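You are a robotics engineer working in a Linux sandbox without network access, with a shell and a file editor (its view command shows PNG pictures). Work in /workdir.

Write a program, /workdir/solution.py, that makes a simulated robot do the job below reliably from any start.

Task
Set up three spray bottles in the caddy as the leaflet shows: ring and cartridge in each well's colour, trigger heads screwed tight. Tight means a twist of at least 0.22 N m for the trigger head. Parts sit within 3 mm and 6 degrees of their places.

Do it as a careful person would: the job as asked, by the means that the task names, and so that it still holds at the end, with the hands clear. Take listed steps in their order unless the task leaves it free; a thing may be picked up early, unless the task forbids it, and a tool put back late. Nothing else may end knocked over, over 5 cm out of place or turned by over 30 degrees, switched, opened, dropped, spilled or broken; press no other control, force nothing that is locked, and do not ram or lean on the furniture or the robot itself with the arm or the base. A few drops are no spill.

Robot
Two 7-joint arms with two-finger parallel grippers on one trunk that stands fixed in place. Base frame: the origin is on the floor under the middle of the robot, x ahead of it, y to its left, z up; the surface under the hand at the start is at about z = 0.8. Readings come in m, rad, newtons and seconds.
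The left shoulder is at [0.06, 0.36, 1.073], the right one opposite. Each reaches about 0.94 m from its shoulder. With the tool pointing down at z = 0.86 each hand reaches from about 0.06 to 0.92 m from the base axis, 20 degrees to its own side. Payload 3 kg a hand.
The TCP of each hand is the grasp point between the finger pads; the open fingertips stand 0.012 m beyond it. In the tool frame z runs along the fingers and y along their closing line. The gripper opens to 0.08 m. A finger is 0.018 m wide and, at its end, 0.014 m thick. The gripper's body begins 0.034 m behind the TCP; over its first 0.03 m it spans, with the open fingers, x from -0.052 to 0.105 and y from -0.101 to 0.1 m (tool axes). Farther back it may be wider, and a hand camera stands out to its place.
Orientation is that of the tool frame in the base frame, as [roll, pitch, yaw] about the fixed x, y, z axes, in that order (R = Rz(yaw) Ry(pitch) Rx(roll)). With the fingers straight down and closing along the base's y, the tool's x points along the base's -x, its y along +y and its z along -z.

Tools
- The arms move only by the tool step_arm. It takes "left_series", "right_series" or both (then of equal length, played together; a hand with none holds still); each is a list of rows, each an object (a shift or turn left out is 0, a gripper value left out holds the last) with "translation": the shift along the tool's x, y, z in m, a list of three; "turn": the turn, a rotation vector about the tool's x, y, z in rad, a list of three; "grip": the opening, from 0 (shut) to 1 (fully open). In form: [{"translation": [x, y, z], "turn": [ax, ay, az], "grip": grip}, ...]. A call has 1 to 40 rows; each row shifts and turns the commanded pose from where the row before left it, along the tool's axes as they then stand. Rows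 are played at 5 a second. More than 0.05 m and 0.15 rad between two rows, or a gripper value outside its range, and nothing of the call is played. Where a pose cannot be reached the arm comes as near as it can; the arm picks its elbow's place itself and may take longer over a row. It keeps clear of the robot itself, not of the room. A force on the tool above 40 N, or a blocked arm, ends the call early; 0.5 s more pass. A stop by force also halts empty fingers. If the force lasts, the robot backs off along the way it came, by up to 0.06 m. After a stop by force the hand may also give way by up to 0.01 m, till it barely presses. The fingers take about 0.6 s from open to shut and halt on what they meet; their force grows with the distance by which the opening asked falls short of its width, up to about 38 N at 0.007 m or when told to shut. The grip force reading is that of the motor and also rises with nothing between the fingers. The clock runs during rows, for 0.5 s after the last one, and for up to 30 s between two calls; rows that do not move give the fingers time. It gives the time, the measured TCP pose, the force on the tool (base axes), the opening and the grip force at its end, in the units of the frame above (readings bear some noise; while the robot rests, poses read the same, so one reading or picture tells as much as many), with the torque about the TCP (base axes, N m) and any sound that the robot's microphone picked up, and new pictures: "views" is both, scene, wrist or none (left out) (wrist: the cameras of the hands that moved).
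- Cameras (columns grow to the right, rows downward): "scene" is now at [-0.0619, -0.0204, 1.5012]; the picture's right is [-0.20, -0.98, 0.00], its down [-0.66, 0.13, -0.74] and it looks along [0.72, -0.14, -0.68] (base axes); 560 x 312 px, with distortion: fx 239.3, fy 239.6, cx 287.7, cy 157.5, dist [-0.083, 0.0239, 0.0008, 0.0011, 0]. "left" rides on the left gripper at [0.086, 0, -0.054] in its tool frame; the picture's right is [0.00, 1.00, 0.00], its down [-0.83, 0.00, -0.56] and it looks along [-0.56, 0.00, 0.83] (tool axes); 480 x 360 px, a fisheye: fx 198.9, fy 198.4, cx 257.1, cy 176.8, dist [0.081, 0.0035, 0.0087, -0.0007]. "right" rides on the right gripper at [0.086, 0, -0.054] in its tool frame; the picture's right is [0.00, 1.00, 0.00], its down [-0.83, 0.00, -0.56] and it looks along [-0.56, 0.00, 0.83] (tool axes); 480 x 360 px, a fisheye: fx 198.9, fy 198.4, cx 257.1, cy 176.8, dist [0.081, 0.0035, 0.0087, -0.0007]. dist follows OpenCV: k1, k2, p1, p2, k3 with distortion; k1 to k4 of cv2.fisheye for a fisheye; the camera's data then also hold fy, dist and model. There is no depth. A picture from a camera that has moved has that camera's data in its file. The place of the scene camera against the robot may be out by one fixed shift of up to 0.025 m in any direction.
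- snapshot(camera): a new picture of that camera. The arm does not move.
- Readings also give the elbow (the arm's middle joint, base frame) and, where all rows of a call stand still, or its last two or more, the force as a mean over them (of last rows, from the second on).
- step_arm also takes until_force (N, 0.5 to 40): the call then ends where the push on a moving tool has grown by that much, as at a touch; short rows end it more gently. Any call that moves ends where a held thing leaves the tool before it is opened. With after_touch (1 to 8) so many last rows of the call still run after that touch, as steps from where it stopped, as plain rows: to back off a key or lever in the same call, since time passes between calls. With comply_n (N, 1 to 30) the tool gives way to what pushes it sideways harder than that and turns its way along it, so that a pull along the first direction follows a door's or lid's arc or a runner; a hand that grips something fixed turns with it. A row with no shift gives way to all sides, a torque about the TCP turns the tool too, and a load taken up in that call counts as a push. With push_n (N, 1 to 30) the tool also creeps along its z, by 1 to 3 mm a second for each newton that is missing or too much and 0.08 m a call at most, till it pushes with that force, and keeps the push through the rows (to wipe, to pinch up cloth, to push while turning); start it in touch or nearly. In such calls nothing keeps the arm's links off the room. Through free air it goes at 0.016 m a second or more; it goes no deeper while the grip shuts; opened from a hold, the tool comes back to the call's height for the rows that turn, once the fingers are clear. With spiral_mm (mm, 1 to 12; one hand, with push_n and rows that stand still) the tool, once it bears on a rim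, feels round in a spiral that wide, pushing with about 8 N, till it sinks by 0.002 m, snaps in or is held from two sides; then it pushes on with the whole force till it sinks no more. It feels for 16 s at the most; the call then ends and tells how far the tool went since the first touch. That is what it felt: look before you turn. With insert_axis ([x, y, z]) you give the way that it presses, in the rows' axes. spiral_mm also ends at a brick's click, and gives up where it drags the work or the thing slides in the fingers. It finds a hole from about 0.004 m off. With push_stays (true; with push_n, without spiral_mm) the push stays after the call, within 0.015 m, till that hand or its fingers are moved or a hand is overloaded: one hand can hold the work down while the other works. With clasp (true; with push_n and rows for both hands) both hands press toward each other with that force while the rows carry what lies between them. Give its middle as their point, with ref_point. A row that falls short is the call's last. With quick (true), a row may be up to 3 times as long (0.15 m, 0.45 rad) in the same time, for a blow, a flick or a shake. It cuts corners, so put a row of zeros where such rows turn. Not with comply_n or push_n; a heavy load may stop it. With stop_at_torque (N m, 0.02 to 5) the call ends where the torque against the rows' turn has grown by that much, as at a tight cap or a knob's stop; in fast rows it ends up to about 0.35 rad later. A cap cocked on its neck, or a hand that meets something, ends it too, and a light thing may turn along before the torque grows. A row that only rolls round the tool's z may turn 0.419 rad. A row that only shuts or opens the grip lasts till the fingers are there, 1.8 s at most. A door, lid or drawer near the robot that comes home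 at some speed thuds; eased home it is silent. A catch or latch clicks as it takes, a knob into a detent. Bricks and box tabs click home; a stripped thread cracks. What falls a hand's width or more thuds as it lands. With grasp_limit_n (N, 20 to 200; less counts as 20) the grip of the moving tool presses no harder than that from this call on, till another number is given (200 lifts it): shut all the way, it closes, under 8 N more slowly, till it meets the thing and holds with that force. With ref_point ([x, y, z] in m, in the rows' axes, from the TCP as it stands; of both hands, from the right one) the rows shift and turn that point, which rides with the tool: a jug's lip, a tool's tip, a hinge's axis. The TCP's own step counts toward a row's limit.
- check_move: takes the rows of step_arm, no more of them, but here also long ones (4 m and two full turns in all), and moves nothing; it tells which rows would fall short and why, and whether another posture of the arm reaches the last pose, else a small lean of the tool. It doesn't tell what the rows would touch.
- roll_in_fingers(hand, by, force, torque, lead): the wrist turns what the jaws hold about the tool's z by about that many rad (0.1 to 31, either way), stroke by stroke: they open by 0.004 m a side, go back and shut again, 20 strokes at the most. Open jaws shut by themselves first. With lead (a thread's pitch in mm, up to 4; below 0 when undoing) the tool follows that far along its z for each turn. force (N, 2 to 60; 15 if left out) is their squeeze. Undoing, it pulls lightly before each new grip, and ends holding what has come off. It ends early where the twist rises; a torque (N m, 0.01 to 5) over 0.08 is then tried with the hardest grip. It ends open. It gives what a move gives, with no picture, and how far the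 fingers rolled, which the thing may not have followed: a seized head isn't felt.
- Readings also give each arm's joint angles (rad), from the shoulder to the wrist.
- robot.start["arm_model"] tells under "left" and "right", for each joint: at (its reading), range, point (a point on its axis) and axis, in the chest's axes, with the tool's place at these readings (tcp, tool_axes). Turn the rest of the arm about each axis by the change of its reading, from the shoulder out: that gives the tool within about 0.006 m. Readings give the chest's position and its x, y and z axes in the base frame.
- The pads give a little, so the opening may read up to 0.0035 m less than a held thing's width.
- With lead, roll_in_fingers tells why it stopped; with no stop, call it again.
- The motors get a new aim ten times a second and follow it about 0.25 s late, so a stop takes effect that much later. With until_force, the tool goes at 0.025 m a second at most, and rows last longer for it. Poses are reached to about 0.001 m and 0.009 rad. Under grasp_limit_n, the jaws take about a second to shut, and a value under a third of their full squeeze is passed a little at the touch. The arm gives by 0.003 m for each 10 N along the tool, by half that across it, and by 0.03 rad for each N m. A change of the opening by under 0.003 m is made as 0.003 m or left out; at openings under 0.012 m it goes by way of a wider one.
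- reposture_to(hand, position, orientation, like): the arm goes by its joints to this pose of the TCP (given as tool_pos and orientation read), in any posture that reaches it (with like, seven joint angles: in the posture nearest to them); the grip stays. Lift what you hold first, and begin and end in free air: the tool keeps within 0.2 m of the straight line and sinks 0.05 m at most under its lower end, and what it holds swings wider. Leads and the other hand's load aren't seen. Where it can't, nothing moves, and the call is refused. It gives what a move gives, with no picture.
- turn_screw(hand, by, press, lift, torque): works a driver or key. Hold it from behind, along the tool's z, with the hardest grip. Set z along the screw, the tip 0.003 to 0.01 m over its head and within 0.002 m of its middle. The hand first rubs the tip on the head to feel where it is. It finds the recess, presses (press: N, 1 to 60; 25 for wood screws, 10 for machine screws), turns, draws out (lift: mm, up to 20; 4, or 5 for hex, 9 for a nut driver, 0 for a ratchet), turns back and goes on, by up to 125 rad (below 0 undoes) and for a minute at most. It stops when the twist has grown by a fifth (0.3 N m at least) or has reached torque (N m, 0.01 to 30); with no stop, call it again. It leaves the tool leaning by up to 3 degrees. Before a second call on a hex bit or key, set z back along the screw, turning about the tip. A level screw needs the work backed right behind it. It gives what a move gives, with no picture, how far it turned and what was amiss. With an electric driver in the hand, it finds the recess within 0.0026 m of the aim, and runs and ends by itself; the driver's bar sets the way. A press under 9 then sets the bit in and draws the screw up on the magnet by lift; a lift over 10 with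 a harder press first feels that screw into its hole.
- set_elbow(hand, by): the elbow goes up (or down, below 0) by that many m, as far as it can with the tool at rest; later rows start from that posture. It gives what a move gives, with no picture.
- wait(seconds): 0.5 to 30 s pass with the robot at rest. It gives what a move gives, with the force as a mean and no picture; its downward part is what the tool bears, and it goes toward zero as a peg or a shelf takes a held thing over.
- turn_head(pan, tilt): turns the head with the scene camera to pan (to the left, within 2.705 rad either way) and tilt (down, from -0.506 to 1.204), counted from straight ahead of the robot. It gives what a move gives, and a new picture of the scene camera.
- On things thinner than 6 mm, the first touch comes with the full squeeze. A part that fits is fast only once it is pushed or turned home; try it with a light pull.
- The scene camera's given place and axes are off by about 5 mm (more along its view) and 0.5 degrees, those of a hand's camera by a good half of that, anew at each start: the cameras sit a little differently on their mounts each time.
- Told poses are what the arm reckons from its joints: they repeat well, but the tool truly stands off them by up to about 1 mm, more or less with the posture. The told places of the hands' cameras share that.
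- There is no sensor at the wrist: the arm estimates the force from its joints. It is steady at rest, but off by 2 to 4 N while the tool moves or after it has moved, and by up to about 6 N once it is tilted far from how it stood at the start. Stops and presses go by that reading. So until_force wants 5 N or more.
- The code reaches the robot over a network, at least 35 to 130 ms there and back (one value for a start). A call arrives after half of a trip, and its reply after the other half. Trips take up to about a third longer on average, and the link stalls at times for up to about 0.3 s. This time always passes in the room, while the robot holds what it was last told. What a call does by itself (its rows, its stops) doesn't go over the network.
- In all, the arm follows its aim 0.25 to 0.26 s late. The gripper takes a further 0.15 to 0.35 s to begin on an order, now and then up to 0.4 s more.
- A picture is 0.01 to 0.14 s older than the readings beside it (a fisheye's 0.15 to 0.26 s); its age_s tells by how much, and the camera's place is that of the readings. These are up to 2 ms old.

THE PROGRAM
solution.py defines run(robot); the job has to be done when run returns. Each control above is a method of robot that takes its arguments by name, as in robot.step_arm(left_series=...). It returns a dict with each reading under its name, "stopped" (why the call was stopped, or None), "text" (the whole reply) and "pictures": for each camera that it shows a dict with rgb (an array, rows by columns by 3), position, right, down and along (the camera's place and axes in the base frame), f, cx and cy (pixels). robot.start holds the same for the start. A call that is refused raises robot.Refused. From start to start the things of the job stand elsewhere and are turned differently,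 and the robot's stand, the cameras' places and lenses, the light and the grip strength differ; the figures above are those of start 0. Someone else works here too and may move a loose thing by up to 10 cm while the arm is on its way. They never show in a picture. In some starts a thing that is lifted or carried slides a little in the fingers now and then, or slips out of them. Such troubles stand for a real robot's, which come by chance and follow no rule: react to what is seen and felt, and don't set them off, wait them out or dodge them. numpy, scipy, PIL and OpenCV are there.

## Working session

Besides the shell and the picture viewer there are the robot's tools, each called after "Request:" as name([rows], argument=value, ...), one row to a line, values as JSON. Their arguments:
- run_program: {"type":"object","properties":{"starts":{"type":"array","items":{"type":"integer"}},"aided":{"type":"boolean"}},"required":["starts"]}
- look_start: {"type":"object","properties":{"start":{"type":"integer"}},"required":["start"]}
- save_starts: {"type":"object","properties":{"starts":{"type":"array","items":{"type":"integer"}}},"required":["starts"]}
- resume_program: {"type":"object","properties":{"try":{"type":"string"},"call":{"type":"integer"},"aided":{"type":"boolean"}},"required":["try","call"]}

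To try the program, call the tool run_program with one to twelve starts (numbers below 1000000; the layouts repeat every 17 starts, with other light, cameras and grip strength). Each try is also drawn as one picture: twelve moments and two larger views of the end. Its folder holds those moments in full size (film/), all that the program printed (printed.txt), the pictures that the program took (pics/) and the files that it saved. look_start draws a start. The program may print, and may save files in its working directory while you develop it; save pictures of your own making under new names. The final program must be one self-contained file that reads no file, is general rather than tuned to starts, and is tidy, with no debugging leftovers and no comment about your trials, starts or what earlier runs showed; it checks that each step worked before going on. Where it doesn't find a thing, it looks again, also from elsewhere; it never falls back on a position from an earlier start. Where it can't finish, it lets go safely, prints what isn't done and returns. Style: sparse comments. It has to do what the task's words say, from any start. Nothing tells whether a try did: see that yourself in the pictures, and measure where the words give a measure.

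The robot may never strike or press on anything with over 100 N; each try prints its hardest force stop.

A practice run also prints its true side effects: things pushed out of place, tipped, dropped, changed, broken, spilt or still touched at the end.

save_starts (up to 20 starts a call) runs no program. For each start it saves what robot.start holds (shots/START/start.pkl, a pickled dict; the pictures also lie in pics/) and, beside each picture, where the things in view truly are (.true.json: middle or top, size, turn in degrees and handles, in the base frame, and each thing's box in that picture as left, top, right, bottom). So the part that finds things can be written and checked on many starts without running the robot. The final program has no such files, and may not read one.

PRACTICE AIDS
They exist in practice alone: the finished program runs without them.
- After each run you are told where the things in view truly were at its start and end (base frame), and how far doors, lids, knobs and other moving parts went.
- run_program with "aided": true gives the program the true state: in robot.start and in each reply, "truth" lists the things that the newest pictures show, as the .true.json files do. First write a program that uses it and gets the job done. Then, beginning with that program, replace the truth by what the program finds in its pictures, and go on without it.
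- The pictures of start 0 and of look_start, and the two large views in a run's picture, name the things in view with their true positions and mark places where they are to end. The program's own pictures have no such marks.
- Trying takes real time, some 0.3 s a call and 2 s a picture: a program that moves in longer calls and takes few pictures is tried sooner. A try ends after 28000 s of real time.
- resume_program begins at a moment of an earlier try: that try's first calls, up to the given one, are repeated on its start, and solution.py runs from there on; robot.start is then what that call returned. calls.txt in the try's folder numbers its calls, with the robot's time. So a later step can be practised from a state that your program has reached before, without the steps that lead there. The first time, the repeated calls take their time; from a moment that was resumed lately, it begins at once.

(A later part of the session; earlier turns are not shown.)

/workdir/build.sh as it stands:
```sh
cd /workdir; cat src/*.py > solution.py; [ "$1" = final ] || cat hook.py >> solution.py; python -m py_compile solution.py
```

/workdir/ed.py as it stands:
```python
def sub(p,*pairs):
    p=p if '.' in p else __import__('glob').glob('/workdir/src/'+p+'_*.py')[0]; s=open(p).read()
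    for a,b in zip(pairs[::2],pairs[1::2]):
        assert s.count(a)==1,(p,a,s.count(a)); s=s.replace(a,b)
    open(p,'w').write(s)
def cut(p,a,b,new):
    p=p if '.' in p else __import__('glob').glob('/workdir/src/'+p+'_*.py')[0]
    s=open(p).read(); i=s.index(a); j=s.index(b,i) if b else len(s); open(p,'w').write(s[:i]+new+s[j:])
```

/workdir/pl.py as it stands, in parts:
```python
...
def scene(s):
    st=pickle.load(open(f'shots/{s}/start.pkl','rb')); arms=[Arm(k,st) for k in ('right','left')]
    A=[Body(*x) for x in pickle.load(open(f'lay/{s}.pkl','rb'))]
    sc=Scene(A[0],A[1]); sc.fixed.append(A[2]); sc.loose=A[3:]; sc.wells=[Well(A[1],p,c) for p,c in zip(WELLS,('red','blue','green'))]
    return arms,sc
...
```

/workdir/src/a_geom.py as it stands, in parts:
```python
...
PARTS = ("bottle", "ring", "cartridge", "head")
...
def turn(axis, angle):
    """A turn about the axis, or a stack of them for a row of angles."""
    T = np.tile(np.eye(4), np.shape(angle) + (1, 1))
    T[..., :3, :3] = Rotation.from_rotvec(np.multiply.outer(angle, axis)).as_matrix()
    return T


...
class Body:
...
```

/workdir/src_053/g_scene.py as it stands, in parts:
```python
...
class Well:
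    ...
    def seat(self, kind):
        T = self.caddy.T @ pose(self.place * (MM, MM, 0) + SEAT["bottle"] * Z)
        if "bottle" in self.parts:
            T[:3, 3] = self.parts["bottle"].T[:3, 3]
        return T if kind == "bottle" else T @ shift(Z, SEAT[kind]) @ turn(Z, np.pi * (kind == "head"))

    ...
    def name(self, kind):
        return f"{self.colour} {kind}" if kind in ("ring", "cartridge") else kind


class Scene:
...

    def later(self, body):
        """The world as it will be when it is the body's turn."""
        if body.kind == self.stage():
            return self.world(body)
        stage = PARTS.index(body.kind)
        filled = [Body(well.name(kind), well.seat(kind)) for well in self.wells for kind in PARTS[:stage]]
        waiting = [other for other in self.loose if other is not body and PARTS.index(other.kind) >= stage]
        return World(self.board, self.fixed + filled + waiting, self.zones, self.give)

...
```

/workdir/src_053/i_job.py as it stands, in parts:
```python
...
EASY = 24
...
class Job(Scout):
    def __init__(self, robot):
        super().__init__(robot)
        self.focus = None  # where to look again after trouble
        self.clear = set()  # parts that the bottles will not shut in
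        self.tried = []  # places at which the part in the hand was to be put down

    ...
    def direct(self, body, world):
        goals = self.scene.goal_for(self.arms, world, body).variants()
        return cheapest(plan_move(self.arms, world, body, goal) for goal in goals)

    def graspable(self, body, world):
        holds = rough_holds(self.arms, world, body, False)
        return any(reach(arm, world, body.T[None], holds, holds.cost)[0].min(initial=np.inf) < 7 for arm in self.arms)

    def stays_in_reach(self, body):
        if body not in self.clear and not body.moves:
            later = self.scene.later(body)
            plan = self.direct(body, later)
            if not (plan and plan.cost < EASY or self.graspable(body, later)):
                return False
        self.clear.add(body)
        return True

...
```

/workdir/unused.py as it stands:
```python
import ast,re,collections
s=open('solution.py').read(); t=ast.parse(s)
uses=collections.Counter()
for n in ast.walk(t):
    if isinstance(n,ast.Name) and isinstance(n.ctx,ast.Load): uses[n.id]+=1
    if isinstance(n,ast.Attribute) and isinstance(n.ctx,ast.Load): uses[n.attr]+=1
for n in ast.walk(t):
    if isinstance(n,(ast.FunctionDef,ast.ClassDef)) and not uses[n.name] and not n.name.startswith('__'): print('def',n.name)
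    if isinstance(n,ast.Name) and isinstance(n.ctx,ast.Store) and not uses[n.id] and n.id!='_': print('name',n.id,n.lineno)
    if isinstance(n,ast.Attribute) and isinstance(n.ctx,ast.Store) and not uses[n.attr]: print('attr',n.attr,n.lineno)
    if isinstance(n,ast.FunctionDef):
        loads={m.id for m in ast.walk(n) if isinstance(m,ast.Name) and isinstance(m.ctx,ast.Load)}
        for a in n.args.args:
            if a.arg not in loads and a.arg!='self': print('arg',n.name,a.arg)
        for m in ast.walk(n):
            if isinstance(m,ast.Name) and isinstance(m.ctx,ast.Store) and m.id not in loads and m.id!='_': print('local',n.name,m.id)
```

```bash
cd /workdir; cat > e90.py <<'E'
from ed import *
sub('g','''    def later(self, body):
        """The world as it will be when it is the body's turn."""''','''    def later(self, body, last=False):
        """The world as it will be when it is the body's turn, as the first or the last of its kind."""''')
sub('g','''        filled = [Body(well.name(kind), well.seat(kind)) for well in self.wells for kind in PARTS[:stage]]''',
'''        filled = [Body(well.name(kind), well.seat(kind)) for well in self.wells for kind in PARTS[:stage + last]]''')
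sub('i','''            later = self.scene.later(body)
            plan = self.direct(body, later)
            if not (plan and plan.cost < EASY or self.graspable(body, later)):''','''            plan = self.direct(body, self.scene.later(body))
            if not (plan and plan.cost < EASY or self.graspable(body, self.scene.later(body, last=True))):''')
sub('i','''# parts that the bottles will not shut in''','''# parts that the filled wells will not shut in''')
E
python e90.py; (timeout 560 python mock.py 7 8 9 10 11 6 > mock1.out 2>&1 &) ; timeout 560 python mock.py 14 12 13 15 16 5 3 > mock2.out 2>&1; sleep 5; cat mock1.out mock2.out
```

```text
== 7 calls 293 short 0.0  40s (32)  hH(82,-33)>m(-84,-231)r c10g4.4; hH(-8,-245)>pPr c4g4.2; hH(160,-132)>pPr c9g3.8; hH(-147,42)>m(5,-365)rR12 c11; hH(-60,-326)>pPr c4g4.2; OK
== 8 calls 299 short 0.0  79s (67)  hH(-142,157)>m(64,-191)rR4 c9; hH(90,-264)>pPr c4g3.7; hH(-106,75)>m(144,-328)rR4 c9; hH(68,-314)>pPr c4g3.7; hH(74,155)>m(5,215)lR4 c10g2.5; hH(-60,253)>pPl c4g4.4; OK
== 9 calls 284 short 0.1  44s (34)  hH(-148,-11)>pPr c6g4.8; hH(123,-190)>m(31,-286)rR4 c9; hH(-44,-299)>pPr c4g4.0; hH(50,-410)>m(-64,-214)r c10; hH(2,-253)>pPr c4g3.9; OK
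== 10 calls 309 short 0.0  39s (31)  hH(106,237)>m(-184,328)l c9g4.1; hH(-108,314)>pPr c5g4.4; hH(-142,111)>m(-202,245)lR59 c10; hH(-135,283)>pPr c4g4.4; hH(100,-215)>m(-125,-214)r c12; hH(-58,-253)>pPr c4g3.9; OK
== 11 calls 343 short 0.0  38s (30)  hH(50,-6)>m(27,-183)rR4 c23; rR(168,-142)>m(-110,-229)rR7 c38g1.7; gC(186,-56)>m(-92,230)rR28 c26g4.1; hH(0,-255)>pPr c17g4.1; hH(102,-116)>wr c14; hH(94,300)>pPr c20; hH(102,-116)>wr c16; hH(-151,-138)>m(-165,-251)r c25; hH(-89,-265)>pPr c17g4.1; hH(102,-116)>wr c16; OK
== 6 calls 306 short 0.0  45s (36)  hH(38,76)>m(-84,-231)r c14g4.3; hH(-9,-245)>pPr c4g3.9; hH(161,-83)>m(26,-146)r c11g2.5; hH(75,-206)>pPr c3g3.9; hH(-150,-64)>m(124,-328)rR4 c10g2.5; hH(49,-314)>pPr c4g3.9; OK
== 14 calls 291 short 0.1  50s (39)  bB(-117,448)>m(-109,210)lR27 c6g4.1; hH(42,259)>pPr c4; hH(153,-95)>pPr c14g2.5; hH(39,65)>m(-25,-212)rR4 c13g4.6; hH(50,-225)>pPr c4g3.9; OK
== 12 calls 302 short 0.0  51s (42)  hH(-150,101)>m(-26,-212)r c8g2.5; hH(49,-226)>pPr c4g4.0; hH(149,48)>m(129,-286)rR4 c11g2.5; hH(53,-299)>pPr c4g4.1; hH(-141,-141)>m(64,-131)rR4 c8; hH(90,-204)>pPr c4g4.0; OK
== 13 calls 299 short 0.2  41s (34)  hH(99,70)>m(202,-225)rR59 c15g2.7; hH(135,-263)>pPr c3g4.1; hH(84,207)>m(-30,-273)r c11g4.2; hH(45,-260)>pPr c4g4.1; hH(79,-113)>m(-24,-211)r c14g2.5; hH(51,-225)>pPr c4g4.1; OK
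== 15 calls 283 short 0.0  43s (31)  hH(146,-23)>m(-93,-209)rR4 c17g2.5; hH(-93,-286)>pPr c4g3.9; hH(65,-154)>pPr c12g3.1; hH(148,-122)>m(-94,-186)rR12 c10; hH(-44,-246)>pPr c4g3.9; OK
== 16 calls 284 short 0.0  51s (45)  hH(0,-240)>m(145,-183)rR4 c7; hH(119,-256)>pPr c3g3.9; hH(62,-84)>m(203,-348)rR59 c10; hH(127,-334)>pPr c4g3.1; hH(-27,256)>m(179,-169)r c10g4.3; hH(129,-228)>pPr c3g3.9; OK
== 5 calls 302 short 0.0  53s (44)  rR(103,-59)>m(69,-190)rR7 c9; hH(-107,106)>pPr c8g2.6; hH(-136,-154)>m(-94,-186)rR4 c8; hH(-45,-246)>pPr c4g3.9; hH(76,28)>m(26,-183)rR4 c13g2.5; hH(0,-255)>pPr c4g3.9; OK
== 3 calls 309 short 0.1  50s (40)  bR(170,-14)>m(-109,-250)rR44 c9g3.5; hH(-162,105)>m(-93,-186)rR4 c10; hH(-43,-246)>pPr c4g4.0; hH(144,-191)>m(85,-328)r c13; hH(9,-314)>pPr c4g4.0; hH(100,235)>m(-84,-251)r c13; hH(-8,-265)>pPr c4g4.0; OK
```

```bash
cd /workdir; (timeout 400 python mock.py 0 1 > mock1.out 2>&1 &) ; timeout 400 python mock.py 2 4 > mock2.out 2>&1; sleep 5; cat mock1.out mock2.out; python unused.py; awk 'length>120' src/*.py | head; sh build.sh final; cp solution.py final_054.py; rm -rf src_054; cp -r src src_054; tail -5 solution.py; grep -n "open(\|pickle\|truth" solution.py
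```

```text
== 0 calls 326 short 0.0  49s (38)  hH(100,-56)>m(104,-328)rR59 c28g4.1; hH(28,-314)>pPr c17g4.0; hH(102,-116)>wr c14; hH(-138,-140)>m(-145,-251)rR4 c21; hH(-69,-265)>pPr c17g4.0; hH(102,-116)>wr c16; hH(152,223)>m(-204,328)lR4 c25g4.8; hH(-128,314)>pPr c20g3.9; hH(102,-116)>wr c19; OK
== 1 calls 300 short 0.0  54s (39)  hH(92,-32)>m(43,-225)rR4 c19g2.5; bB(-10,413)>wl c13g2.4; hH(-23,-263)>pPr c4g4.1; hH(-152,-109)>m(-123,-214)r c8; hH(-57,-253)>pPr c4g4.2; hH(36,262)>m(-123,-214)r c8; hH(-57,-253)>pPr c4g4.2; OK
== 2 calls 283 short 10.5 {'st step take head'} 42s (28)  hH(152,-34)>m(22,-205)rR4 c16g3.3; hH(-43,-243)>pPr c4g4.1; hH(-67,-395)>pPr c8; hH(116,-163)>m(-93,-186)rR12 c9g4.9; hH(-43,-246)>pPr c4g4.1; OK
== 4 calls 334 short 0.0  83s (67)  hH(156,4)>m(-124,-194)rR12 c40g0.5; bB(154,189)>m(-110,249)lR27 c3g3.8; hH(-58,-233)>pPr c17g4.0; hH(102,-116)>wr c14; hH(-4,371)>m(10,293)lR4 c23g4.8; hH(-64,280)>pPr c18g3.7; hH(102,-116)>wr c16; hH(-114,-14)>m(151,-286)rR59 c26g3.3; hH(75,-299)>pPr c17g4.1; hH(102,-116)>wr c16; OK
        raise Trouble("the head does not get tight")


def run(robot):
    Job(robot).run()
```

Request:
run_program(starts=[253,254,255,256,257,258,259,260,261,262,263,264])

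```text
start 253: the program ran to its end; ended at 963 s after 464 calls; force stops 1, the hardest at 40 N; side effects: none; picture: runs/054_start253/film.png
truly, at the start (base frame, m): square bottle middle [0.53, -0.153, 0.87], turned -37.0 degrees; red code ring middle [0.736, -0.572, 0.818], turned -179.0 degrees; red refill cartridge middle [0.559, -0.299, 0.836], turned 137.0 degrees; square bottle middle [0.706, 0.098, 0.87], turned 44.0 degrees; blue code ring middle [0.81, -0.533, 0.818], turned 117.0 degrees; blue refill cartridge middle [0.717, -0.324, 0.836], turned 172.0 degrees; square bottle middle [0.545, 0.091, 0.87], turned -142.0 degrees; green code ring middle [0.698, -0.479, 0.818], turned -90.0 degrees; green refill cartridge middle [0.657, -0.536, 0.836], turned -113.0 degrees; trigger head middle [0.736, -0.385, 0.836], turned -110.0 degrees; trigger head middle [0.817, -0.253, 0.833], turned 34.0 degrees; trigger head middle [0.819, -0.353, 0.836], turned -97.0 degrees; bottle caddy middle [0.635, -0.23, 0.833], turned -90.0 degrees; bottle caddy leaflet middle [0.652, 0.416, 0.933], turned -87.0 degrees; bottle caddy board middle [0.67, -0.23, 0.863], turned -90.0 degrees; blue nozzle middle [1.028, 0.023, 1.068], turned to 0.0 degrees (shut 0.0, open 90.0)
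truly, at the end (base frame, m): square bottle middle [0.635, -0.329, 0.874], turned -5.0 degrees; red code ring middle [0.637, -0.129, 0.908], turned -123.0 degrees; red refill cartridge middle [0.637, -0.129, 0.911], turned 113.0 degrees; square bottle middle [0.637, -0.129, 0.874], turned 84.0 degrees; blue code ring middle [0.636, -0.23, 0.908], turned -179.0 degrees; blue refill cartridge middle [0.636, -0.229, 0.911], turned 49.0 degrees; square bottle middle [0.636, -0.229, 0.874], turned 175.0 degrees; green code ring middle [0.635, -0.329, 0.908], turned -70.0 degrees; green refill cartridge middle [0.635, -0.329, 0.911], turned 131.0 degrees; trigger head middle [0.622, -0.329, 0.904], turned -92.0 degrees; trigger head middle [0.623, -0.229, 0.904], turned -92.0 degrees; trigger head middle [0.624, -0.128, 0.904], turned -94.0 degrees
truly, parts that move: blue nozzle turns from 0 (shut) to 90 (open) degrees: 0 at the start, 0 to 0 on the way, 0 at the end; blue trigger turns from 0 (shut) to 30 (open) degrees: -0 at the start, -0 to -0 on the way, -0 at the end; kitchen cleaner trigger turns from 0 (shut) to 20 (open) degrees: -0 at the start, -0 to -0 on the way, -0 at the end; left double base unit door turns from 0 (shut) to 108 (open) degrees: 0 at the start, 0 to 0 on the way, 0 at the end; top drawer slides from 0 (shut) to 475 (open) mm: 0 at the start, 0 to 0 on the way, 0 at the end; right double base unit door turns from 0 (shut) to 108 (open) degrees: 0 at the start, 0 to 0 on the way, 0 at the end
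Trying again: the fingers missed the green cartridge.
All three bottles are set up.

start 254: the program ran to its end; ended at 974 s after 457 calls; force stops 0; side effects: none; picture: runs/054_start254/film.png
truly, at the start (base frame, m): square bottle middle [0.495, 0.008, 0.87], turned 96.0 degrees; red code ring middle [0.451, -0.38, 0.815], turned -73.0 degrees; red refill cartridge middle [0.66, -0.091, 0.836], turned -175.0 degrees; square bottle middle [0.714, 0.146, 0.87], turned 108.0 degrees; blue code ring middle [0.753, -0.506, 0.818], turned 120.0 degrees; blue refill cartridge middle [0.465, -0.273, 0.836], turned 122.0 degrees; square bottle middle [0.491, 0.176, 0.87], turned 7.0 degrees; green code ring middle [0.734, -0.413, 0.818], turned 163.0 degrees; green refill cartridge middle [0.482, -0.216, 0.836], turned -149.0 degrees; trigger head middle [0.683, -0.216, 0.836], turned -110.0 degrees; trigger head middle [0.591, 0.125, 0.836], turned -28.0 degrees; trigger head middle [0.62, -0.371, 0.836], turned 166.0 degrees; bottle caddy middle [0.585, -0.13, 0.833], turned -90.0 degrees; bottle caddy board middle [0.62, -0.13, 0.863], turned -90.0 degrees; bottle caddy leaflet middle [0.604, 0.539, 0.933], turned -93.0 degrees
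truly, at the end (base frame, m): square bottle middle [0.588, -0.229, 0.874], turned 85.0 degrees; red code ring middle [0.588, -0.029, 0.908], turned 46.0 degrees; red refill cartridge middle [0.589, -0.029, 0.911], turned 107.0 degrees; square bottle middle [0.588, -0.029, 0.874], turned 85.0 degrees; blue code ring middle [0.588, -0.13, 0.908], turned -179.0 degrees; blue refill cartridge middle [0.588, -0.13, 0.911], turned 62.0 degrees; square bottle middle [0.588, -0.13, 0.874], turned 0.0 degrees; green code ring middle [0.588, -0.23, 0.908], turned 175.0 degrees; green refill cartridge middle [0.588, -0.23, 0.911], turned 169.0 degrees; trigger head middle [0.575, -0.23, 0.904], turned -89.0 degrees; trigger head middle [0.575, -0.029, 0.904], turned -91.0 degrees; trigger head middle [0.575, -0.13, 0.904], turned -88.0 degrees
truly, parts that move: blue trigger turns from 0 (shut) to 30 (open) degrees: -0 at the start, -0 to -0 on the way, -0 at the end; left double base unit door turns from 0 (shut) to 108 (open) degrees: 0 at the start, 0 to 0 on the way, 0 at the end; top drawer slides from 0 (shut) to 475 (open) mm: 0 at the start, 0 to 0 on the way, 0 at the end; right double base unit door turns from 0 (shut) to 108 (open) degrees: 0 at the start, 0 to 0 on the way, 0 at the end; kitchen cleaner trigger turns from 0 (shut) to 20 (open) degrees: -0 at the start, -0 to -0 on the way, -0 at the end; blue nozzle turns from 0 (shut) to 90 (open) degrees: 0 at the start, 0 to 0 on the way, 0 at the end
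All three bottles are set up.

start 255: the program ran to its end; ended at 1070 s after 524 calls; force stops 0; side effects: none; picture: runs/054_start255/film.png
truly, at the start (base frame, m): square bottle middle [0.708, 0.218, 0.87], turned 151.0 degrees; red code ring middle [0.638, -0.525, 0.816], turned -102.0 degrees; red refill cartridge middle [0.762, -0.319, 0.836], turned 104.0 degrees; square bottle middle [0.782, 0.032, 0.87], turned -8.0 degrees; blue code ring middle [0.846, -0.381, 0.818], turned -4.0 degrees; blue refill cartridge middle [0.782, -0.368, 0.836], turned 179.0 degrees; square bottle middle [0.828, 0.172, 0.87], turned -155.0 degrees; green code ring middle [0.748, -0.507, 0.818], turned 48.0 degrees; green refill cartridge middle [0.564, -0.09, 0.836], turned 172.0 degrees; trigger head middle [0.872, 0.093, 0.836], turned -99.0 degrees; trigger head middle [0.583, -0.27, 0.836], turned 68.0 degrees; trigger head middle [0.819, -0.186, 0.836], turned 145.0 degrees; bottle caddy middle [0.685, -0.13, 0.833], turned -90.0 degrees; bottle caddy leaflet middle [0.709, 0.513, 0.933], turned -77.0 degrees; bottle caddy board middle [0.72, -0.13, 0.863], turned -90.0 degrees
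truly, at the end (base frame, m): square bottle middle [0.686, -0.129, 0.874], turned -5.0 degrees; red code ring middle [0.686, -0.029, 0.908], turned 60.0 degrees; square bottle middle [0.685, -0.229, 0.874], turned -95.0 degrees; blue code ring middle [0.685, -0.13, 0.908], turned 71.0 degrees; square bottle middle [0.686, -0.029, 0.874], turned 174.0 degrees; green code ring middle [0.685, -0.23, 0.908], turned 63.0 degrees; trigger head middle [0.673, -0.029, 0.904], turned -91.0 degrees; trigger head middle [0.672, -0.229, 0.904], turned -91.0 degrees; trigger head middle [0.673, -0.129, 0.904], turned -90.0 degrees
truly, parts that move: blue trigger turns from 0 (shut) to 30 (open) degrees: -0 at the start, -0 to -0 on the way, -0 at the end; top drawer slides from 0 (shut) to 475 (open) mm: 0 at the start, 0 to 0 on the way, 0 at the end; right double base unit door turns from 0 (shut) to 108 (open) degrees: 0 at the start, 0 to 0 on the way, 0 at the end; left double base unit door turns from 0 (shut) to 108 (open) degrees: 0 at the start, 0 to 0 on the way, 0 at the end; kitchen cleaner trigger turns from 0 (shut) to 20 (open) degrees: -0 at the start, -0 to -0 on the way, -0 at the end
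Trying again: the right hand was stopped or lost its part on the way up.
All three bottles are set up.

start 256: the program ran to its end; ended at 1485 s after 679 calls; force stops 1, the hardest at 40 N; side effects: none; picture: runs/054_start256/film.png
truly, at the start (base frame, m): square bottle middle [0.661, 0.183, 0.865], turned 97.0 degrees; red code ring middle [0.778, -0.568, 0.818], turned -105.0 degrees; red refill cartridge middle [0.814, -0.384, 0.836], turned -102.0 degrees; square bottle middle [0.561, 0.135, 0.87], turned -84.0 degrees; blue code ring middle [0.505, -0.597, 0.817], turned 84.0 degrees; blue refill cartridge middle [0.565, -0.595, 0.836], turned 144.0 degrees; square bottle middle [0.535, -0.111, 0.87], turned 155.0 degrees; green code ring middle [0.751, -0.437, 0.818], turned -136.0 degrees; green refill cartridge middle [0.539, -0.44, 0.836], turned 57.0 degrees; trigger head middle [0.708, 0.032, 0.836], turned 84.0 degrees; trigger head middle [0.762, -0.263, 0.836], turned -127.0 degrees; trigger head middle [0.518, -0.339, 0.836], turned 39.0 degrees; bottle caddy middle [0.635, -0.23, 0.833], turned -90.0 degrees; bottle caddy board middle [0.67, -0.23, 0.863], turned -90.0 degrees; bottle caddy leaflet middle [0.698, 0.424, 0.933], turned -90.0 degrees; sponge middle [0.94, -0.31, 0.816]
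truly, at the end (base frame, m): square bottle middle [0.634, -0.128, 0.874], turned -95.0 degrees; red code ring middle [0.634, -0.128, 0.908], turned -52.0 degrees; red refill cartridge middle [0.634, -0.128, 0.911], turned 1.0 degrees; square bottle middle [0.634, -0.228, 0.874], turned -95.0 degrees; blue code ring middle [0.634, -0.228, 0.908], turned 97.0 degrees; blue refill cartridge middle [0.634, -0.229, 0.911], turned 126.0 degrees; square bottle middle [0.634, -0.328, 0.874], turned 175.0 degrees; green code ring middle [0.633, -0.328, 0.908], turned -76.0 degrees; trigger head middle [0.62, -0.329, 0.904], turned -89.0 degrees; trigger head middle [0.621, -0.128, 0.904], turned -92.0 degrees; trigger head middle [0.621, -0.229, 0.904], turned -88.0 degrees
truly, parts that move: blue trigger turns from 0 (shut) to 30 (open) degrees: -0 at the start, -0 to -0 on the way, -0 at the end; left double base unit door turns from 0 (shut) to 108 (open) degrees: 0 at the start, 0 to 0 on the way, 0 at the end; top drawer slides from 0 (shut) to 475 (open) mm: 0 at the start, 0 to 0 on the way, 0 at the end; second drawer slides from 0 (shut) to 475 (open) mm: 0 at the start, 0 to 0 on the way, 0 at the end; right double base unit door turns from 0 (shut) to 108 (open) degrees: 0 at the start, 0 to 0 on the way, 0 at the end; kitchen cleaner trigger turns from 0 (shut) to 20 (open) degrees: -0 at the start, -0 to -0 on the way, -0 at the end; blue nozzle turns from 0 (shut) to 90 (open) degrees: 0 at the start, 0 to 0 on the way, 0 at the end
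Trying again: the right arm did not get there (stopped (right hand): the held thing left the tool; the commanded pose is now the measured one).
Trying again: the head is no longer where it was.
Trying again: the head is no longer where it was.
Trying again: the head is no longer where it was.
Trying again: the left hand was stopped or lost its part on the way up.
All three bottles are set up.

start 257: the program ran to its end; ended at 939 s after 465 calls; force stops 1, the hardest at 40 N; side effects: none; picture: runs/054_start257/film.png
truly, at the start (base frame, m): square bottle middle [0.669, 0.19, 0.87], turned -27.0 degrees; red code ring middle [0.52, -0.18, 0.818], turned 78.0 degrees; red refill cartridge middle [0.705, -0.249, 0.836], turned -66.0 degrees; square bottle middle [0.811, 0.033, 0.87], turned 125.0 degrees; blue code ring middle [0.522, -0.264, 0.818], turned 105.0 degrees; blue refill cartridge middle [0.686, -0.54, 0.836], turned -169.0 degrees; square bottle middle [0.665, 0.047, 0.87], turned 83.0 degrees; green code ring middle [0.829, -0.459, 0.818], turned -126.0 degrees; green refill cartridge middle [0.513, -0.482, 0.836], turned -81.0 degrees; trigger head middle [0.785, -0.345, 0.836], turned -149.0 degrees; trigger head middle [0.823, -0.215, 0.836], turned -118.0 degrees; trigger head middle [0.602, -0.574, 0.836], turned 42.0 degrees; bottle caddy middle [0.635, -0.18, 0.833], turned -90.0 degrees; bottle caddy board middle [0.67, -0.18, 0.863], turned -90.0 degrees; bottle caddy leaflet middle [0.631, 0.462, 0.933], turned -81.0 degrees; blue nozzle middle [1.028, 0.073, 1.068], turned to 0.0 degrees (shut 0.0, open 90.0)
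truly, at the end (base frame, m): square bottle middle [0.636, -0.079, 0.874], turned 174.0 degrees; red code ring middle [0.636, -0.08, 0.908], turned 133.0 degrees; square bottle middle [0.635, -0.179, 0.874], turned -6.0 degrees; blue code ring middle [0.635, -0.179, 0.908], turned 158.0 degrees; square bottle middle [0.634, -0.279, 0.874], turned 84.0 degrees; green code ring middle [0.634, -0.28, 0.908], turned -42.0 degrees; trigger head middle [0.623, -0.078, 0.904], turned -97.0 degrees; trigger head middle [0.622, -0.179, 0.904], turned -91.0 degrees; trigger head middle [0.621, -0.279, 0.904], turned -90.0 degrees
truly, parts that move: blue nozzle turns from 0 (shut) to 90 (open) degrees: 0 at the start, 0 to 0 on the way, 0 at the end; blue trigger turns from 0 (shut) to 30 (open) degrees: -0 at the start, -0 to -0 on the way, -0 at the end; top drawer slides from 0 (shut) to 475 (open) mm: 0 at the start, 0 to 0 on the way, 0 at the end; left double base unit door turns from 0 (shut) to 108 (open) degrees: 0 at the start, 0 to 0 on the way, 0 at the end; right double base unit door turns from 0 (shut) to 108 (open) degrees: 0 at the start, 0 to 0 on the way, 0 at the end; kitchen cleaner trigger turns from 0 (shut) to 20 (open) degrees: -0 at the start, -0 to -0 on the way, -0 at the end
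Trying again: the head is not where it was put.
All three bottles are set up.

start 258: the program ran to its end; ended at 1201 s after 574 calls; force stops 0; side effects: none; picture: runs/054_start258/film.png
truly, at the start (base frame, m): square bottle middle [0.807, -0.143, 0.87], turned -33.0 degrees; red code ring middle [0.611, -0.628, 0.815], turned -6.0 degrees; red refill cartridge middle [0.785, -0.616, 0.836], turned -45.0 degrees; square bottle middle [0.738, 0.126, 0.87], turned -149.0 degrees; blue code ring middle [0.84, -0.245, 0.815], turned 36.0 degrees; blue refill cartridge middle [0.632, -0.548, 0.836], turned 152.0 degrees; square bottle middle [0.658, 0.064, 0.87], turned -162.0 degrees; green code ring middle [0.581, -0.489, 0.818], turned 19.0 degrees; green refill cartridge middle [0.735, -0.359, 0.836], turned -180.0 degrees; trigger head middle [0.509, -0.123, 0.836], turned 72.0 degrees; trigger head middle [0.772, 0.006, 0.836], turned 50.0 degrees; trigger head middle [0.815, -0.422, 0.836], turned 9.0 degrees; bottle caddy middle [0.635, -0.23, 0.833], turned -90.0 degrees; bottle caddy board middle [0.67, -0.23, 0.863], turned -90.0 degrees; bottle caddy leaflet middle [0.652, 0.441, 0.933], turned -92.0 degrees; sponge middle [0.94, -0.31, 0.816]
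truly, at the end (base frame, m): square bottle middle [0.636, -0.23, 0.874], turned -95.0 degrees; red code ring middle [0.637, -0.13, 0.908], turned 155.0 degrees; red refill cartridge middle [0.636, -0.13, 0.911], turned -82.0 degrees; square bottle middle [0.636, -0.13, 0.874], turned 85.0 degrees; blue code ring middle [0.635, -0.23, 0.908], turned 119.0 degrees; blue refill cartridge middle [0.635, -0.23, 0.911], turned 125.0 degrees; square bottle middle [0.635, -0.33, 0.874], turned -95.0 degrees; green code ring middle [0.634, -0.329, 0.908], turned 20.0 degrees; green refill cartridge middle [0.635, -0.33, 0.911], turned 71.0 degrees; trigger head middle [0.622, -0.229, 0.904], turned -91.0 degrees; trigger head middle [0.622, -0.329, 0.904], turned -92.0 degrees; trigger head middle [0.623, -0.129, 0.904], turned -94.0 degrees
truly, parts that move: blue trigger turns from 0 (shut) to 30 (open) degrees: -0 at the start, -0 to -0 on the way, -0 at the end; top drawer slides from 0 (shut) to 475 (open) mm: 0 at the start, 0 to 0 on the way, 0 at the end; right double base unit door turns from 0 (shut) to 108 (open) degrees: 0 at the start, 0 to 0 on the way, 0 at the end; kitchen cleaner trigger turns from 0 (shut) to 20 (open) degrees: -0 at the start, -0 to -0 on the way, -0 at the end; left double base unit door turns from 0 (shut) to 108 (open) degrees: 0 at the start, 0 to 0 on the way, 0 at the end; blue nozzle turns from 0 (shut) to 90 (open) degrees: 0 at the start, 0 to 0 on the way, 0 at the end
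Trying again: the right arm did not get there (stopped (right hand): the held thing left the tool; the commanded pose is now the measured one).
Trying again: the bottle is not where it was put.
Trying again: the bottle is no longer where it was.
All three bottles are set up.

start 259: the program ran to its end; ended at 1545 s after 743 calls; force stops 0; side effects: none; picture: runs/054_start259/film.png
truly, at the start (base frame, m): square bottle middle [0.875, 0.009, 0.87], turned -5.0 degrees; red code ring middle [0.565, -0.369, 0.818], turned -40.0 degrees; red refill cartridge middle [0.593, -0.512, 0.836], turned -11.0 degrees; square bottle middle [0.599, 0.005, 0.87], turned 77.0 degrees; blue code ring middle [0.776, -0.346, 0.818], turned -21.0 degrees; blue refill cartridge middle [0.676, -0.551, 0.836], turned 12.0 degrees; square bottle middle [0.715, 0.051, 0.87], turned -99.0 degrees; green code ring middle [0.74, -0.551, 0.818], turned -119.0 degrees; green refill cartridge middle [0.844, -0.443, 0.836], turned -3.0 degrees; trigger head middle [0.716, 0.191, 0.834], turned 80.0 degrees; trigger head middle [0.606, -0.194, 0.836], turned 100.0 degrees; trigger head middle [0.877, -0.175, 0.835], turned -179.0 degrees; bottle caddy middle [0.685, -0.18, 0.833], turned -90.0 degrees; bottle caddy board middle [0.72, -0.18, 0.863], turned -90.0 degrees; bottle caddy leaflet middle [0.731, 0.484, 0.933], turned -88.0 degrees
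truly, at the end (base frame, m): square bottle middle [0.687, -0.08, 0.874], turned -96.0 degrees; red code ring middle [0.687, -0.08, 0.908], turned 51.0 degrees; square bottle middle [0.685, -0.28, 0.874], turned 85.0 degrees; blue code ring middle [0.686, -0.179, 0.908], turned -114.0 degrees; square bottle middle [0.686, -0.18, 0.874], turned -96.0 degrees; green code ring middle [0.685, -0.279, 0.908], turned -15.0 degrees; trigger head middle [0.674, -0.079, 0.904], turned -92.0 degrees; trigger head middle [0.672, -0.279, 0.904], turned -92.0 degrees; trigger head middle [0.673, -0.179, 0.904], turned -91.0 degrees
truly, parts that move: blue trigger turns from 0 (shut) to 30 (open) degrees: -0 at the start, -0 to -0 on the way, -0 at the end; right double base unit door turns from 0 (shut) to 108 (open) degrees: 0 at the start, 0 to 0 on the way, 0 at the end; left double base unit door turns from 0 (shut) to 108 (open) degrees: 0 at the start, 0 to 0 on the way, 0 at the end; blue nozzle turns from 0 (shut) to 90 (open) degrees: 0 at the start, 0 to 0 on the way, 0 at the end; kitchen cleaner trigger turns from 0 (shut) to 20 (open) degrees: -0 at the start, -0 to -0 on the way, -0 at the end; top drawer slides from 0 (shut) to 475 (open) mm: 0 at the start, 0 to 0 on the way, 0 at the end
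Trying again: the right hand was stopped or lost its part on the way up.
Trying again: the head slipped out of the fingers.
Trying again: the right arm did not get there (stopped (right hand): the held thing left the tool; the commanded pose is now the measured one).
Trying again: the head is no longer where it was.
Trying again: the right arm did not get there (stopped (right hand): the held thing left the tool; the commanded pose is now the measured one).
Trying again: the right arm did not get there (stopped (right hand): the held thing left the tool; the commanded pose is now the measured one).
All three bottles are set up.

start 260: the program ran to its end; ended at 985 s after 490 calls; force stops 1, the hardest at 40 N; side effects: none; picture: runs/054_start260/film.png
truly, at the start (base frame, m): square bottle middle [0.681, 0.097, 0.87], turned 34.0 degrees; red code ring middle [0.773, -0.289, 0.818], turned -5.0 degrees; red refill cartridge middle [0.682, -0.619, 0.836], turned -98.0 degrees; square bottle middle [0.765, 0.043, 0.87], turned -95.0 degrees; blue code ring middle [0.504, -0.496, 0.816], turned -62.0 degrees; blue refill cartridge middle [0.66, -0.566, 0.836], turned 176.0 degrees; square bottle middle [0.541, 0.096, 0.87], turned 149.0 degrees; green code ring middle [0.52, -0.62, 0.815], turned 118.0 degrees; green refill cartridge middle [0.55, -0.243, 0.836], turned -68.0 degrees; trigger head middle [0.746, -0.202, 0.836], turned -141.0 degrees; trigger head middle [0.562, -0.125, 0.836], turned -136.0 degrees; trigger head middle [0.535, -0.384, 0.836], turned 66.0 degrees; bottle caddy middle [0.635, -0.23, 0.833], turned -90.0 degrees; bottle caddy board middle [0.67, -0.23, 0.863], turned -90.0 degrees; bottle caddy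 leaflet middle [0.674, 0.423, 0.933], turned -94.0 degrees
truly, at the end (base frame, m): square bottle middle [0.633, -0.23, 0.874], turned -6.0 degrees; red code ring middle [0.634, -0.13, 0.908], turned -36.0 degrees; red refill cartridge middle [0.635, -0.13, 0.911], turned -109.0 degrees; square bottle middle [0.634, -0.13, 0.874], turned -96.0 degrees; blue code ring middle [0.633, -0.229, 0.908], turned -82.0 degrees; blue refill cartridge middle [0.633, -0.23, 0.911], turned 106.0 degrees; square bottle middle [0.632, -0.33, 0.874], turned 174.0 degrees; green code ring middle [0.632, -0.33, 0.908], turned -60.0 degrees; green refill cartridge middle [0.632, -0.33, 0.911], turned -73.0 degrees; trigger head middle [0.62, -0.229, 0.904], turned -93.0 degrees; trigger head middle [0.619, -0.329, 0.904], turned -93.0 degrees; trigger head middle [0.621, -0.129, 0.904], turned -92.0 degrees
truly, parts that move: blue nozzle turns from 0 (shut) to 90 (open) degrees: 0 at the start, 0 to 0 on the way, 0 at the end; blue trigger turns from 0 (shut) to 30 (open) degrees: -0 at the start, -0 to -0 on the way, -0 at the end; top drawer slides from 0 (shut) to 475 (open) mm: 0 at the start, 0 to 0 on the way, 0 at the end; right double base unit door turns from 0 (shut) to 108 (open) degrees: 0 at the start, 0 to 0 on the way, 0 at the end; left double base unit door turns from 0 (shut) to 108 (open) degrees: 0 at the start, 0 to 0 on the way, 0 at the end; kitchen cleaner trigger turns from 0 (shut) to 20 (open) degrees: -0 at the start, -0 to -0 on the way, -0 at the end
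Trying again: the right hand was stopped or lost its part on the way up.
All three bottles are set up.

start 261: the program ran to its end; ended at 983 s after 478 calls; force stops 0; side effects: none; picture: runs/054_start261/film.png
truly, at the start (base frame, m): square bottle middle [0.677, -0.064, 0.87], turned 75.0 degrees; red code ring middle [0.587, -0.616, 0.818], turned -171.0 degrees; red refill cartridge middle [0.713, -0.457, 0.836], turned -1.0 degrees; square bottle middle [0.585, 0.098, 0.87], turned -22.0 degrees; blue code ring middle [0.644, -0.257, 0.818], turned -84.0 degrees; blue refill cartridge middle [0.715, -0.391, 0.836], turned -170.0 degrees; square bottle middle [0.677, 0.022, 0.87], turned -113.0 degrees; green code ring middle [0.481, -0.626, 0.816], turned -13.0 degrees; green refill cartridge middle [0.42, -0.598, 0.836], turned -11.0 degrees; trigger head middle [0.609, -0.153, 0.836], turned 66.0 degrees; trigger head middle [0.732, -0.314, 0.838], turned -52.0 degrees; trigger head middle [0.42, -0.294, 0.836], turned 29.0 degrees; bottle caddy middle [0.535, -0.23, 0.833], turned -90.0 degrees; bottle caddy board middle [0.57, -0.23, 0.863], turned -90.0 degrees; bottle caddy leaflet middle [0.594, 0.411, 0.933], turned -88.0 degrees; measuring jug middle [0.875, 0.15, 0.872], turned 110.0 degrees
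truly, at the end (base frame, m): square bottle middle [0.535, -0.229, 0.874], turned 85.0 degrees; red code ring middle [0.535, -0.129, 0.908], turned -103.0 degrees; red refill cartridge middle [0.535, -0.128, 0.911], turned -56.0 degrees; square bottle middle [0.535, -0.129, 0.874], turned -5.0 degrees; blue code ring middle [0.535, -0.229, 0.908], turned 109.0 degrees; blue refill cartridge middle [0.535, -0.229, 0.911], turned -115.0 degrees; square bottle middle [0.534, -0.329, 0.874], turned 175.0 degrees; green code ring middle [0.534, -0.328, 0.908], turned 148.0 degrees; green refill cartridge middle [0.534, -0.329, 0.911], turned -26.0 degrees; trigger head middle [0.521, -0.228, 0.904], turned -92.0 degrees; trigger head middle [0.522, -0.128, 0.904], turned -95.0 degrees; trigger head middle [0.521, -0.328, 0.904], turned -92.0 degrees
truly, parts that move: blue trigger turns from 0 (shut) to 30 (open) degrees: -0 at the start, -0 to -0 on the way, -0 at the end; blue nozzle turns from 0 (shut) to 90 (open) degrees: 0 at the start, 0 to 0 on the way, 0 at the end; right double base unit door turns from 0 (shut) to 108 (open) degrees: 0 at the start, 0 to 0 on the way, 0 at the end; kitchen cleaner trigger turns from 0 (shut) to 20 (open) degrees: -0 at the start, -0 to -0 on the way, -0 at the end; left double base unit door turns from 0 (shut) to 108 (open) degrees: 0 at the start, 0 to 0 on the way, 0 at the end
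Trying again: the head is no longer where it was.
All three bottles are set up.

start 262: the program ran to its end; ended at 1163 s after 565 calls; force stops 0; side effects: none; picture: runs/054_start262/film.png
truly, at the start (base frame, m): square bottle middle [0.652, 0.059, 0.87], turned 98.0 degrees; red code ring middle [0.454, -0.319, 0.816], turned 11.0 degrees; red refill cartridge middle [0.485, -0.59, 0.836], turned -49.0 degrees; square bottle middle [0.534, 0.079, 0.87], turned -120.0 degrees; blue code ring middle [0.774, -0.553, 0.818], turned -162.0 degrees; blue refill cartridge middle [0.723, -0.482, 0.836], turned -151.0 degrees; square bottle middle [0.763, -0.212, 0.87], turned 104.0 degrees; green code ring middle [0.614, -0.657, 0.818], turned -77.0 degrees; green refill cartridge middle [0.718, -0.698, 0.812], turned -171.0 degrees; trigger head middle [0.474, -0.236, 0.836], turned 70.0 degrees; trigger head middle [0.702, -0.314, 0.836], turned -82.0 degrees; trigger head middle [0.78, -0.413, 0.836], turned -100.0 degrees; bottle caddy middle [0.585, -0.28, 0.833], turned -90.0 degrees; bottle caddy board middle [0.62, -0.28, 0.863], turned -90.0 degrees; bottle caddy leaflet middle [0.629, 0.345, 0.933], turned -89.0 degrees; sponge middle [0.89, -0.36, 0.816]
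truly, at the end (base frame, m): square bottle middle [0.585, -0.379, 0.874], turned 85.0 degrees; red code ring middle [0.586, -0.179, 0.908], turned -13.0 degrees; red refill cartridge middle [0.586, -0.179, 0.911], turned -152.0 degrees; square bottle middle [0.586, -0.179, 0.874], turned -96.0 degrees; blue code ring middle [0.586, -0.28, 0.908], turned -79.0 degrees; blue refill cartridge middle [0.586, -0.28, 0.911], turned 163.0 degrees; square bottle middle [0.586, -0.279, 0.874], turned 85.0 degrees; green code ring middle [0.586, -0.379, 0.908], turned -93.0 degrees; green refill cartridge middle [0.586, -0.379, 0.911], turned 114.0 degrees; trigger head middle [0.572, -0.379, 0.904], turned -91.0 degrees; trigger head middle [0.573, -0.279, 0.904], turned -91.0 degrees; trigger head middle [0.573, -0.179, 0.904], turned -91.0 degrees
truly, parts that move: blue nozzle turns from 0 (shut) to 90 (open) degrees: 0 at the start, 0 to 0 on the way, 0 at the end; blue trigger turns from 0 (shut) to 30 (open) degrees: -0 at the start, -0 to -0 on the way, -0 at the end; top drawer slides from 0 (shut) to 475 (open) mm: 0 at the start, 0 to 0 on the way, 0 at the end; left double base unit door turns from 0 (shut) to 108 (open) degrees: 0 at the start, 0 to 0 on the way, 0 at the end; right double base unit door turns from 0 (shut) to 108 (open) degrees: 0 at the start, 0 to 0 on the way, 0 at the end; kitchen cleaner trigger turns from 0 (shut) to 20 (open) degrees: -0 at the start, -0 to -0 on the way, -0 at the end
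Trying again: the fingers missed the red cartridge.
Trying again: the green cartridge is no longer where it was.
Trying again: the green cartridge is not where it was put.
Trying again: the right hand was stopped or lost its part on the way up.
Trying again: the head is no longer where it was.
All three bottles are set up.

start 263: the program ran to its end; ended at 956 s after 456 calls; force stops 0; side effects: none; picture: runs/054_start263/film.png
truly, at the start (base frame, m): square bottle middle [0.515, 0.236, 0.87], turned -36.0 degrees; red code ring middle [0.5, -0.18, 0.818], turned 108.0 degrees; red refill cartridge middle [0.774, -0.356, 0.836], turned 166.0 degrees; square bottle middle [0.721, 0.1, 0.87], turned -1.0 degrees; blue code ring middle [0.489, -0.291, 0.818], turned 21.0 degrees; blue refill cartridge middle [0.66, -0.548, 0.812], turned -178.0 degrees; square bottle middle [0.713, 0.202, 0.87], turned -86.0 degrees; green code ring middle [0.507, -0.489, 0.818], turned 53.0 degrees; green refill cartridge middle [0.618, -0.467, 0.836], turned 62.0 degrees; trigger head middle [0.478, 0.027, 0.836], turned 41.0 degrees; trigger head middle [0.694, 0.025, 0.836], turned -101.0 degrees; trigger head middle [0.513, -0.056, 0.836], turned -124.0 degrees; bottle caddy middle [0.585, -0.13, 0.833], turned -90.0 degrees; bottle caddy board middle [0.62, -0.13, 0.863], turned -90.0 degrees; spray head middle [0.971, 0.072, 0.945], turned -97.0 degrees; sponge middle [0.89, -0.21, 0.816]
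truly, at the end (base frame, m): square bottle middle [0.585, -0.229, 0.874], turned -5.0 degrees; red code ring middle [0.586, -0.029, 0.908], turned -112.0 degrees; red refill cartridge middle [0.586, -0.029, 0.911], turned 115.0 degrees; square bottle middle [0.585, -0.129, 0.874], turned -5.0 degrees; blue code ring middle [0.585, -0.129, 0.908], turned 58.0 degrees; blue refill cartridge middle [0.586, -0.129, 0.911], turned -49.0 degrees; square bottle middle [0.586, -0.029, 0.874], turned -96.0 degrees; green code ring middle [0.584, -0.229, 0.908], turned 113.0 degrees; green refill cartridge middle [0.584, -0.229, 0.911], turned 30.0 degrees; trigger head middle [0.571, -0.229, 0.904], turned -91.0 degrees; trigger head middle [0.572, -0.128, 0.904], turned -94.0 degrees; trigger head middle [0.573, -0.029, 0.904], turned -92.0 degrees
truly, parts that move: blue nozzle turns from 0 (shut) to 90 (open) degrees: 0 at the start, 0 to 0 on the way, 0 at the end; blue trigger turns from 0 (shut) to 30 (open) degrees: -0 at the start, -0 to -0 on the way, -0 at the end; top drawer slides from 0 (shut) to 475 (open) mm: 0 at the start, 0 to 0 on the way, 0 at the end; right double base unit door turns from 0 (shut) to 108 (open) degrees: 0 at the start, 0 to 0 on the way, 0 at the end; left double base unit door turns from 0 (shut) to 108 (open) degrees: 0 at the start, 0 to 0 on the way, 0 at the end; kitchen cleaner trigger turns from 0 (shut) to 20 (open) degrees: -0 at the start, -0 to -0 on the way, -0 at the end
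All three bottles are set up.

start 264: the program ran to its end; ended at 1159 s after 553 calls; force stops 0; side effects: none; picture: runs/054_start264/film.png
truly, at the start (base frame, m): square bottle middle [0.721, 0.001, 0.87], turned -139.0 degrees; red code ring middle [0.45, -0.199, 0.815], turned 32.0 degrees; red refill cartridge middle [0.525, -0.379, 0.836], turned -95.0 degrees; square bottle middle [0.771, 0.164, 0.87], turned 64.0 degrees; blue code ring middle [0.478, -0.02, 0.818], turned 51.0 degrees; blue refill cartridge middle [0.75, -0.166, 0.836], turned -54.0 degrees; square bottle middle [0.515, 0.283, 0.87], turned 116.0 degrees; green code ring middle [0.738, -0.393, 0.818], turned -104.0 degrees; green refill cartridge middle [0.514, -0.452, 0.836], turned 63.0 degrees; trigger head middle [0.472, -0.092, 0.837], turned -161.0 degrees; trigger head middle [0.743, -0.27, 0.847], turned 5.0 degrees; trigger head middle [0.671, -0.491, 0.82], turned -82.0 degrees; bottle caddy middle [0.585, -0.08, 0.833], turned -90.0 degrees; bottle caddy board middle [0.62, -0.08, 0.863], turned -90.0 degrees; bottle caddy leaflet middle [0.606, 0.555, 0.933], turned -99.0 degrees; sponge middle [0.89, -0.16, 0.816]
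truly, at the end (base frame, m): square bottle middle [0.585, -0.179, 0.874], turned -95.0 degrees; red code ring middle [0.586, 0.021, 0.908], turned 23.0 degrees; red refill cartridge middle [0.586, 0.021, 0.911], turned -143.0 degrees; square bottle middle [0.586, 0.021, 0.874], turned 85.0 degrees; blue code ring middle [0.586, -0.079, 0.908], turned -90.0 degrees; blue refill cartridge middle [0.586, -0.079, 0.911], turned -73.0 degrees; square bottle middle [0.586, -0.079, 0.874], turned -5.0 degrees; green code ring middle [0.586, -0.179, 0.908], turned -124.0 degrees; green refill cartridge middle [0.586, -0.179, 0.911], turned -133.0 degrees; trigger head middle [0.573, -0.079, 0.904], turned -90.0 degrees; trigger head middle [0.572, -0.178, 0.904], turned -95.0 degrees; trigger head middle [0.573, 0.022, 0.904], turned -93.0 degrees
truly, parts that move: kitchen cleaner trigger turns from 0 (shut) to 20 (open) degrees: -0 at the start, -0 to -0 on the way, -0 at the end; blue trigger turns from 0 (shut) to 30 (open) degrees: -0 at the start, -0 to -0 on the way, -0 at the end; top drawer slides from 0 (shut) to 475 (open) mm: 0 at the start, 0 to 0 on the way, 0 at the end; left double base unit door turns from 0 (shut) to 108 (open) degrees: 0 at the start, 0 to 0 on the way, 0 at the end; right double base unit door turns from 0 (shut) to 108 (open) degrees: 0 at the start, 0 to 0 on the way, 0 at the end
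Trying again: the right arm did not get there (stopped (right hand): the held thing left the tool; the commanded pose is now the measured one).
Trying again: the head slipped back into its stand.
Trying again: the right arm did not get there (stopped (right hand): the held thing left the tool; the commanded pose is now the measured one).
Trying again: the head is not where it was put.
Trying again: the head is not where it was put.
All three bottles are set up.
```

```bash
cd /workdir; cmp solution.py final_054.py && echo same; ls runs/054_start257 runs/054_start257/film; for s in 253 256 257 260; do echo "== $s"; grep -n -i -B2 -A1 "force above\|40 N\|overload\|stopped.*force" runs/054_start$s/calls.txt | cut -c1-220 | head -12; done; head -5 runs/054_start257/calls.txt | cut -c1-300
```

```text
same
runs/054_start257:
calls.txt
film
film.png
pics
printed.txt
solution.py

runs/054_start257/film:
00_0s.png
01_26s.png
02_66s.png
03_115s.png
04_178s.png
05_226s.png
06_311s.png
07_383s.png
08_533s.png
09_660s.png
10_861s.png
11_939s.png
== 253
== 256
== 257
== 260
1 1.2 s step_arm
2 2.1 s step_arm
3 4.7 s reposture_to
4 6.2 s reposture_to
5 7.3 s wait
```

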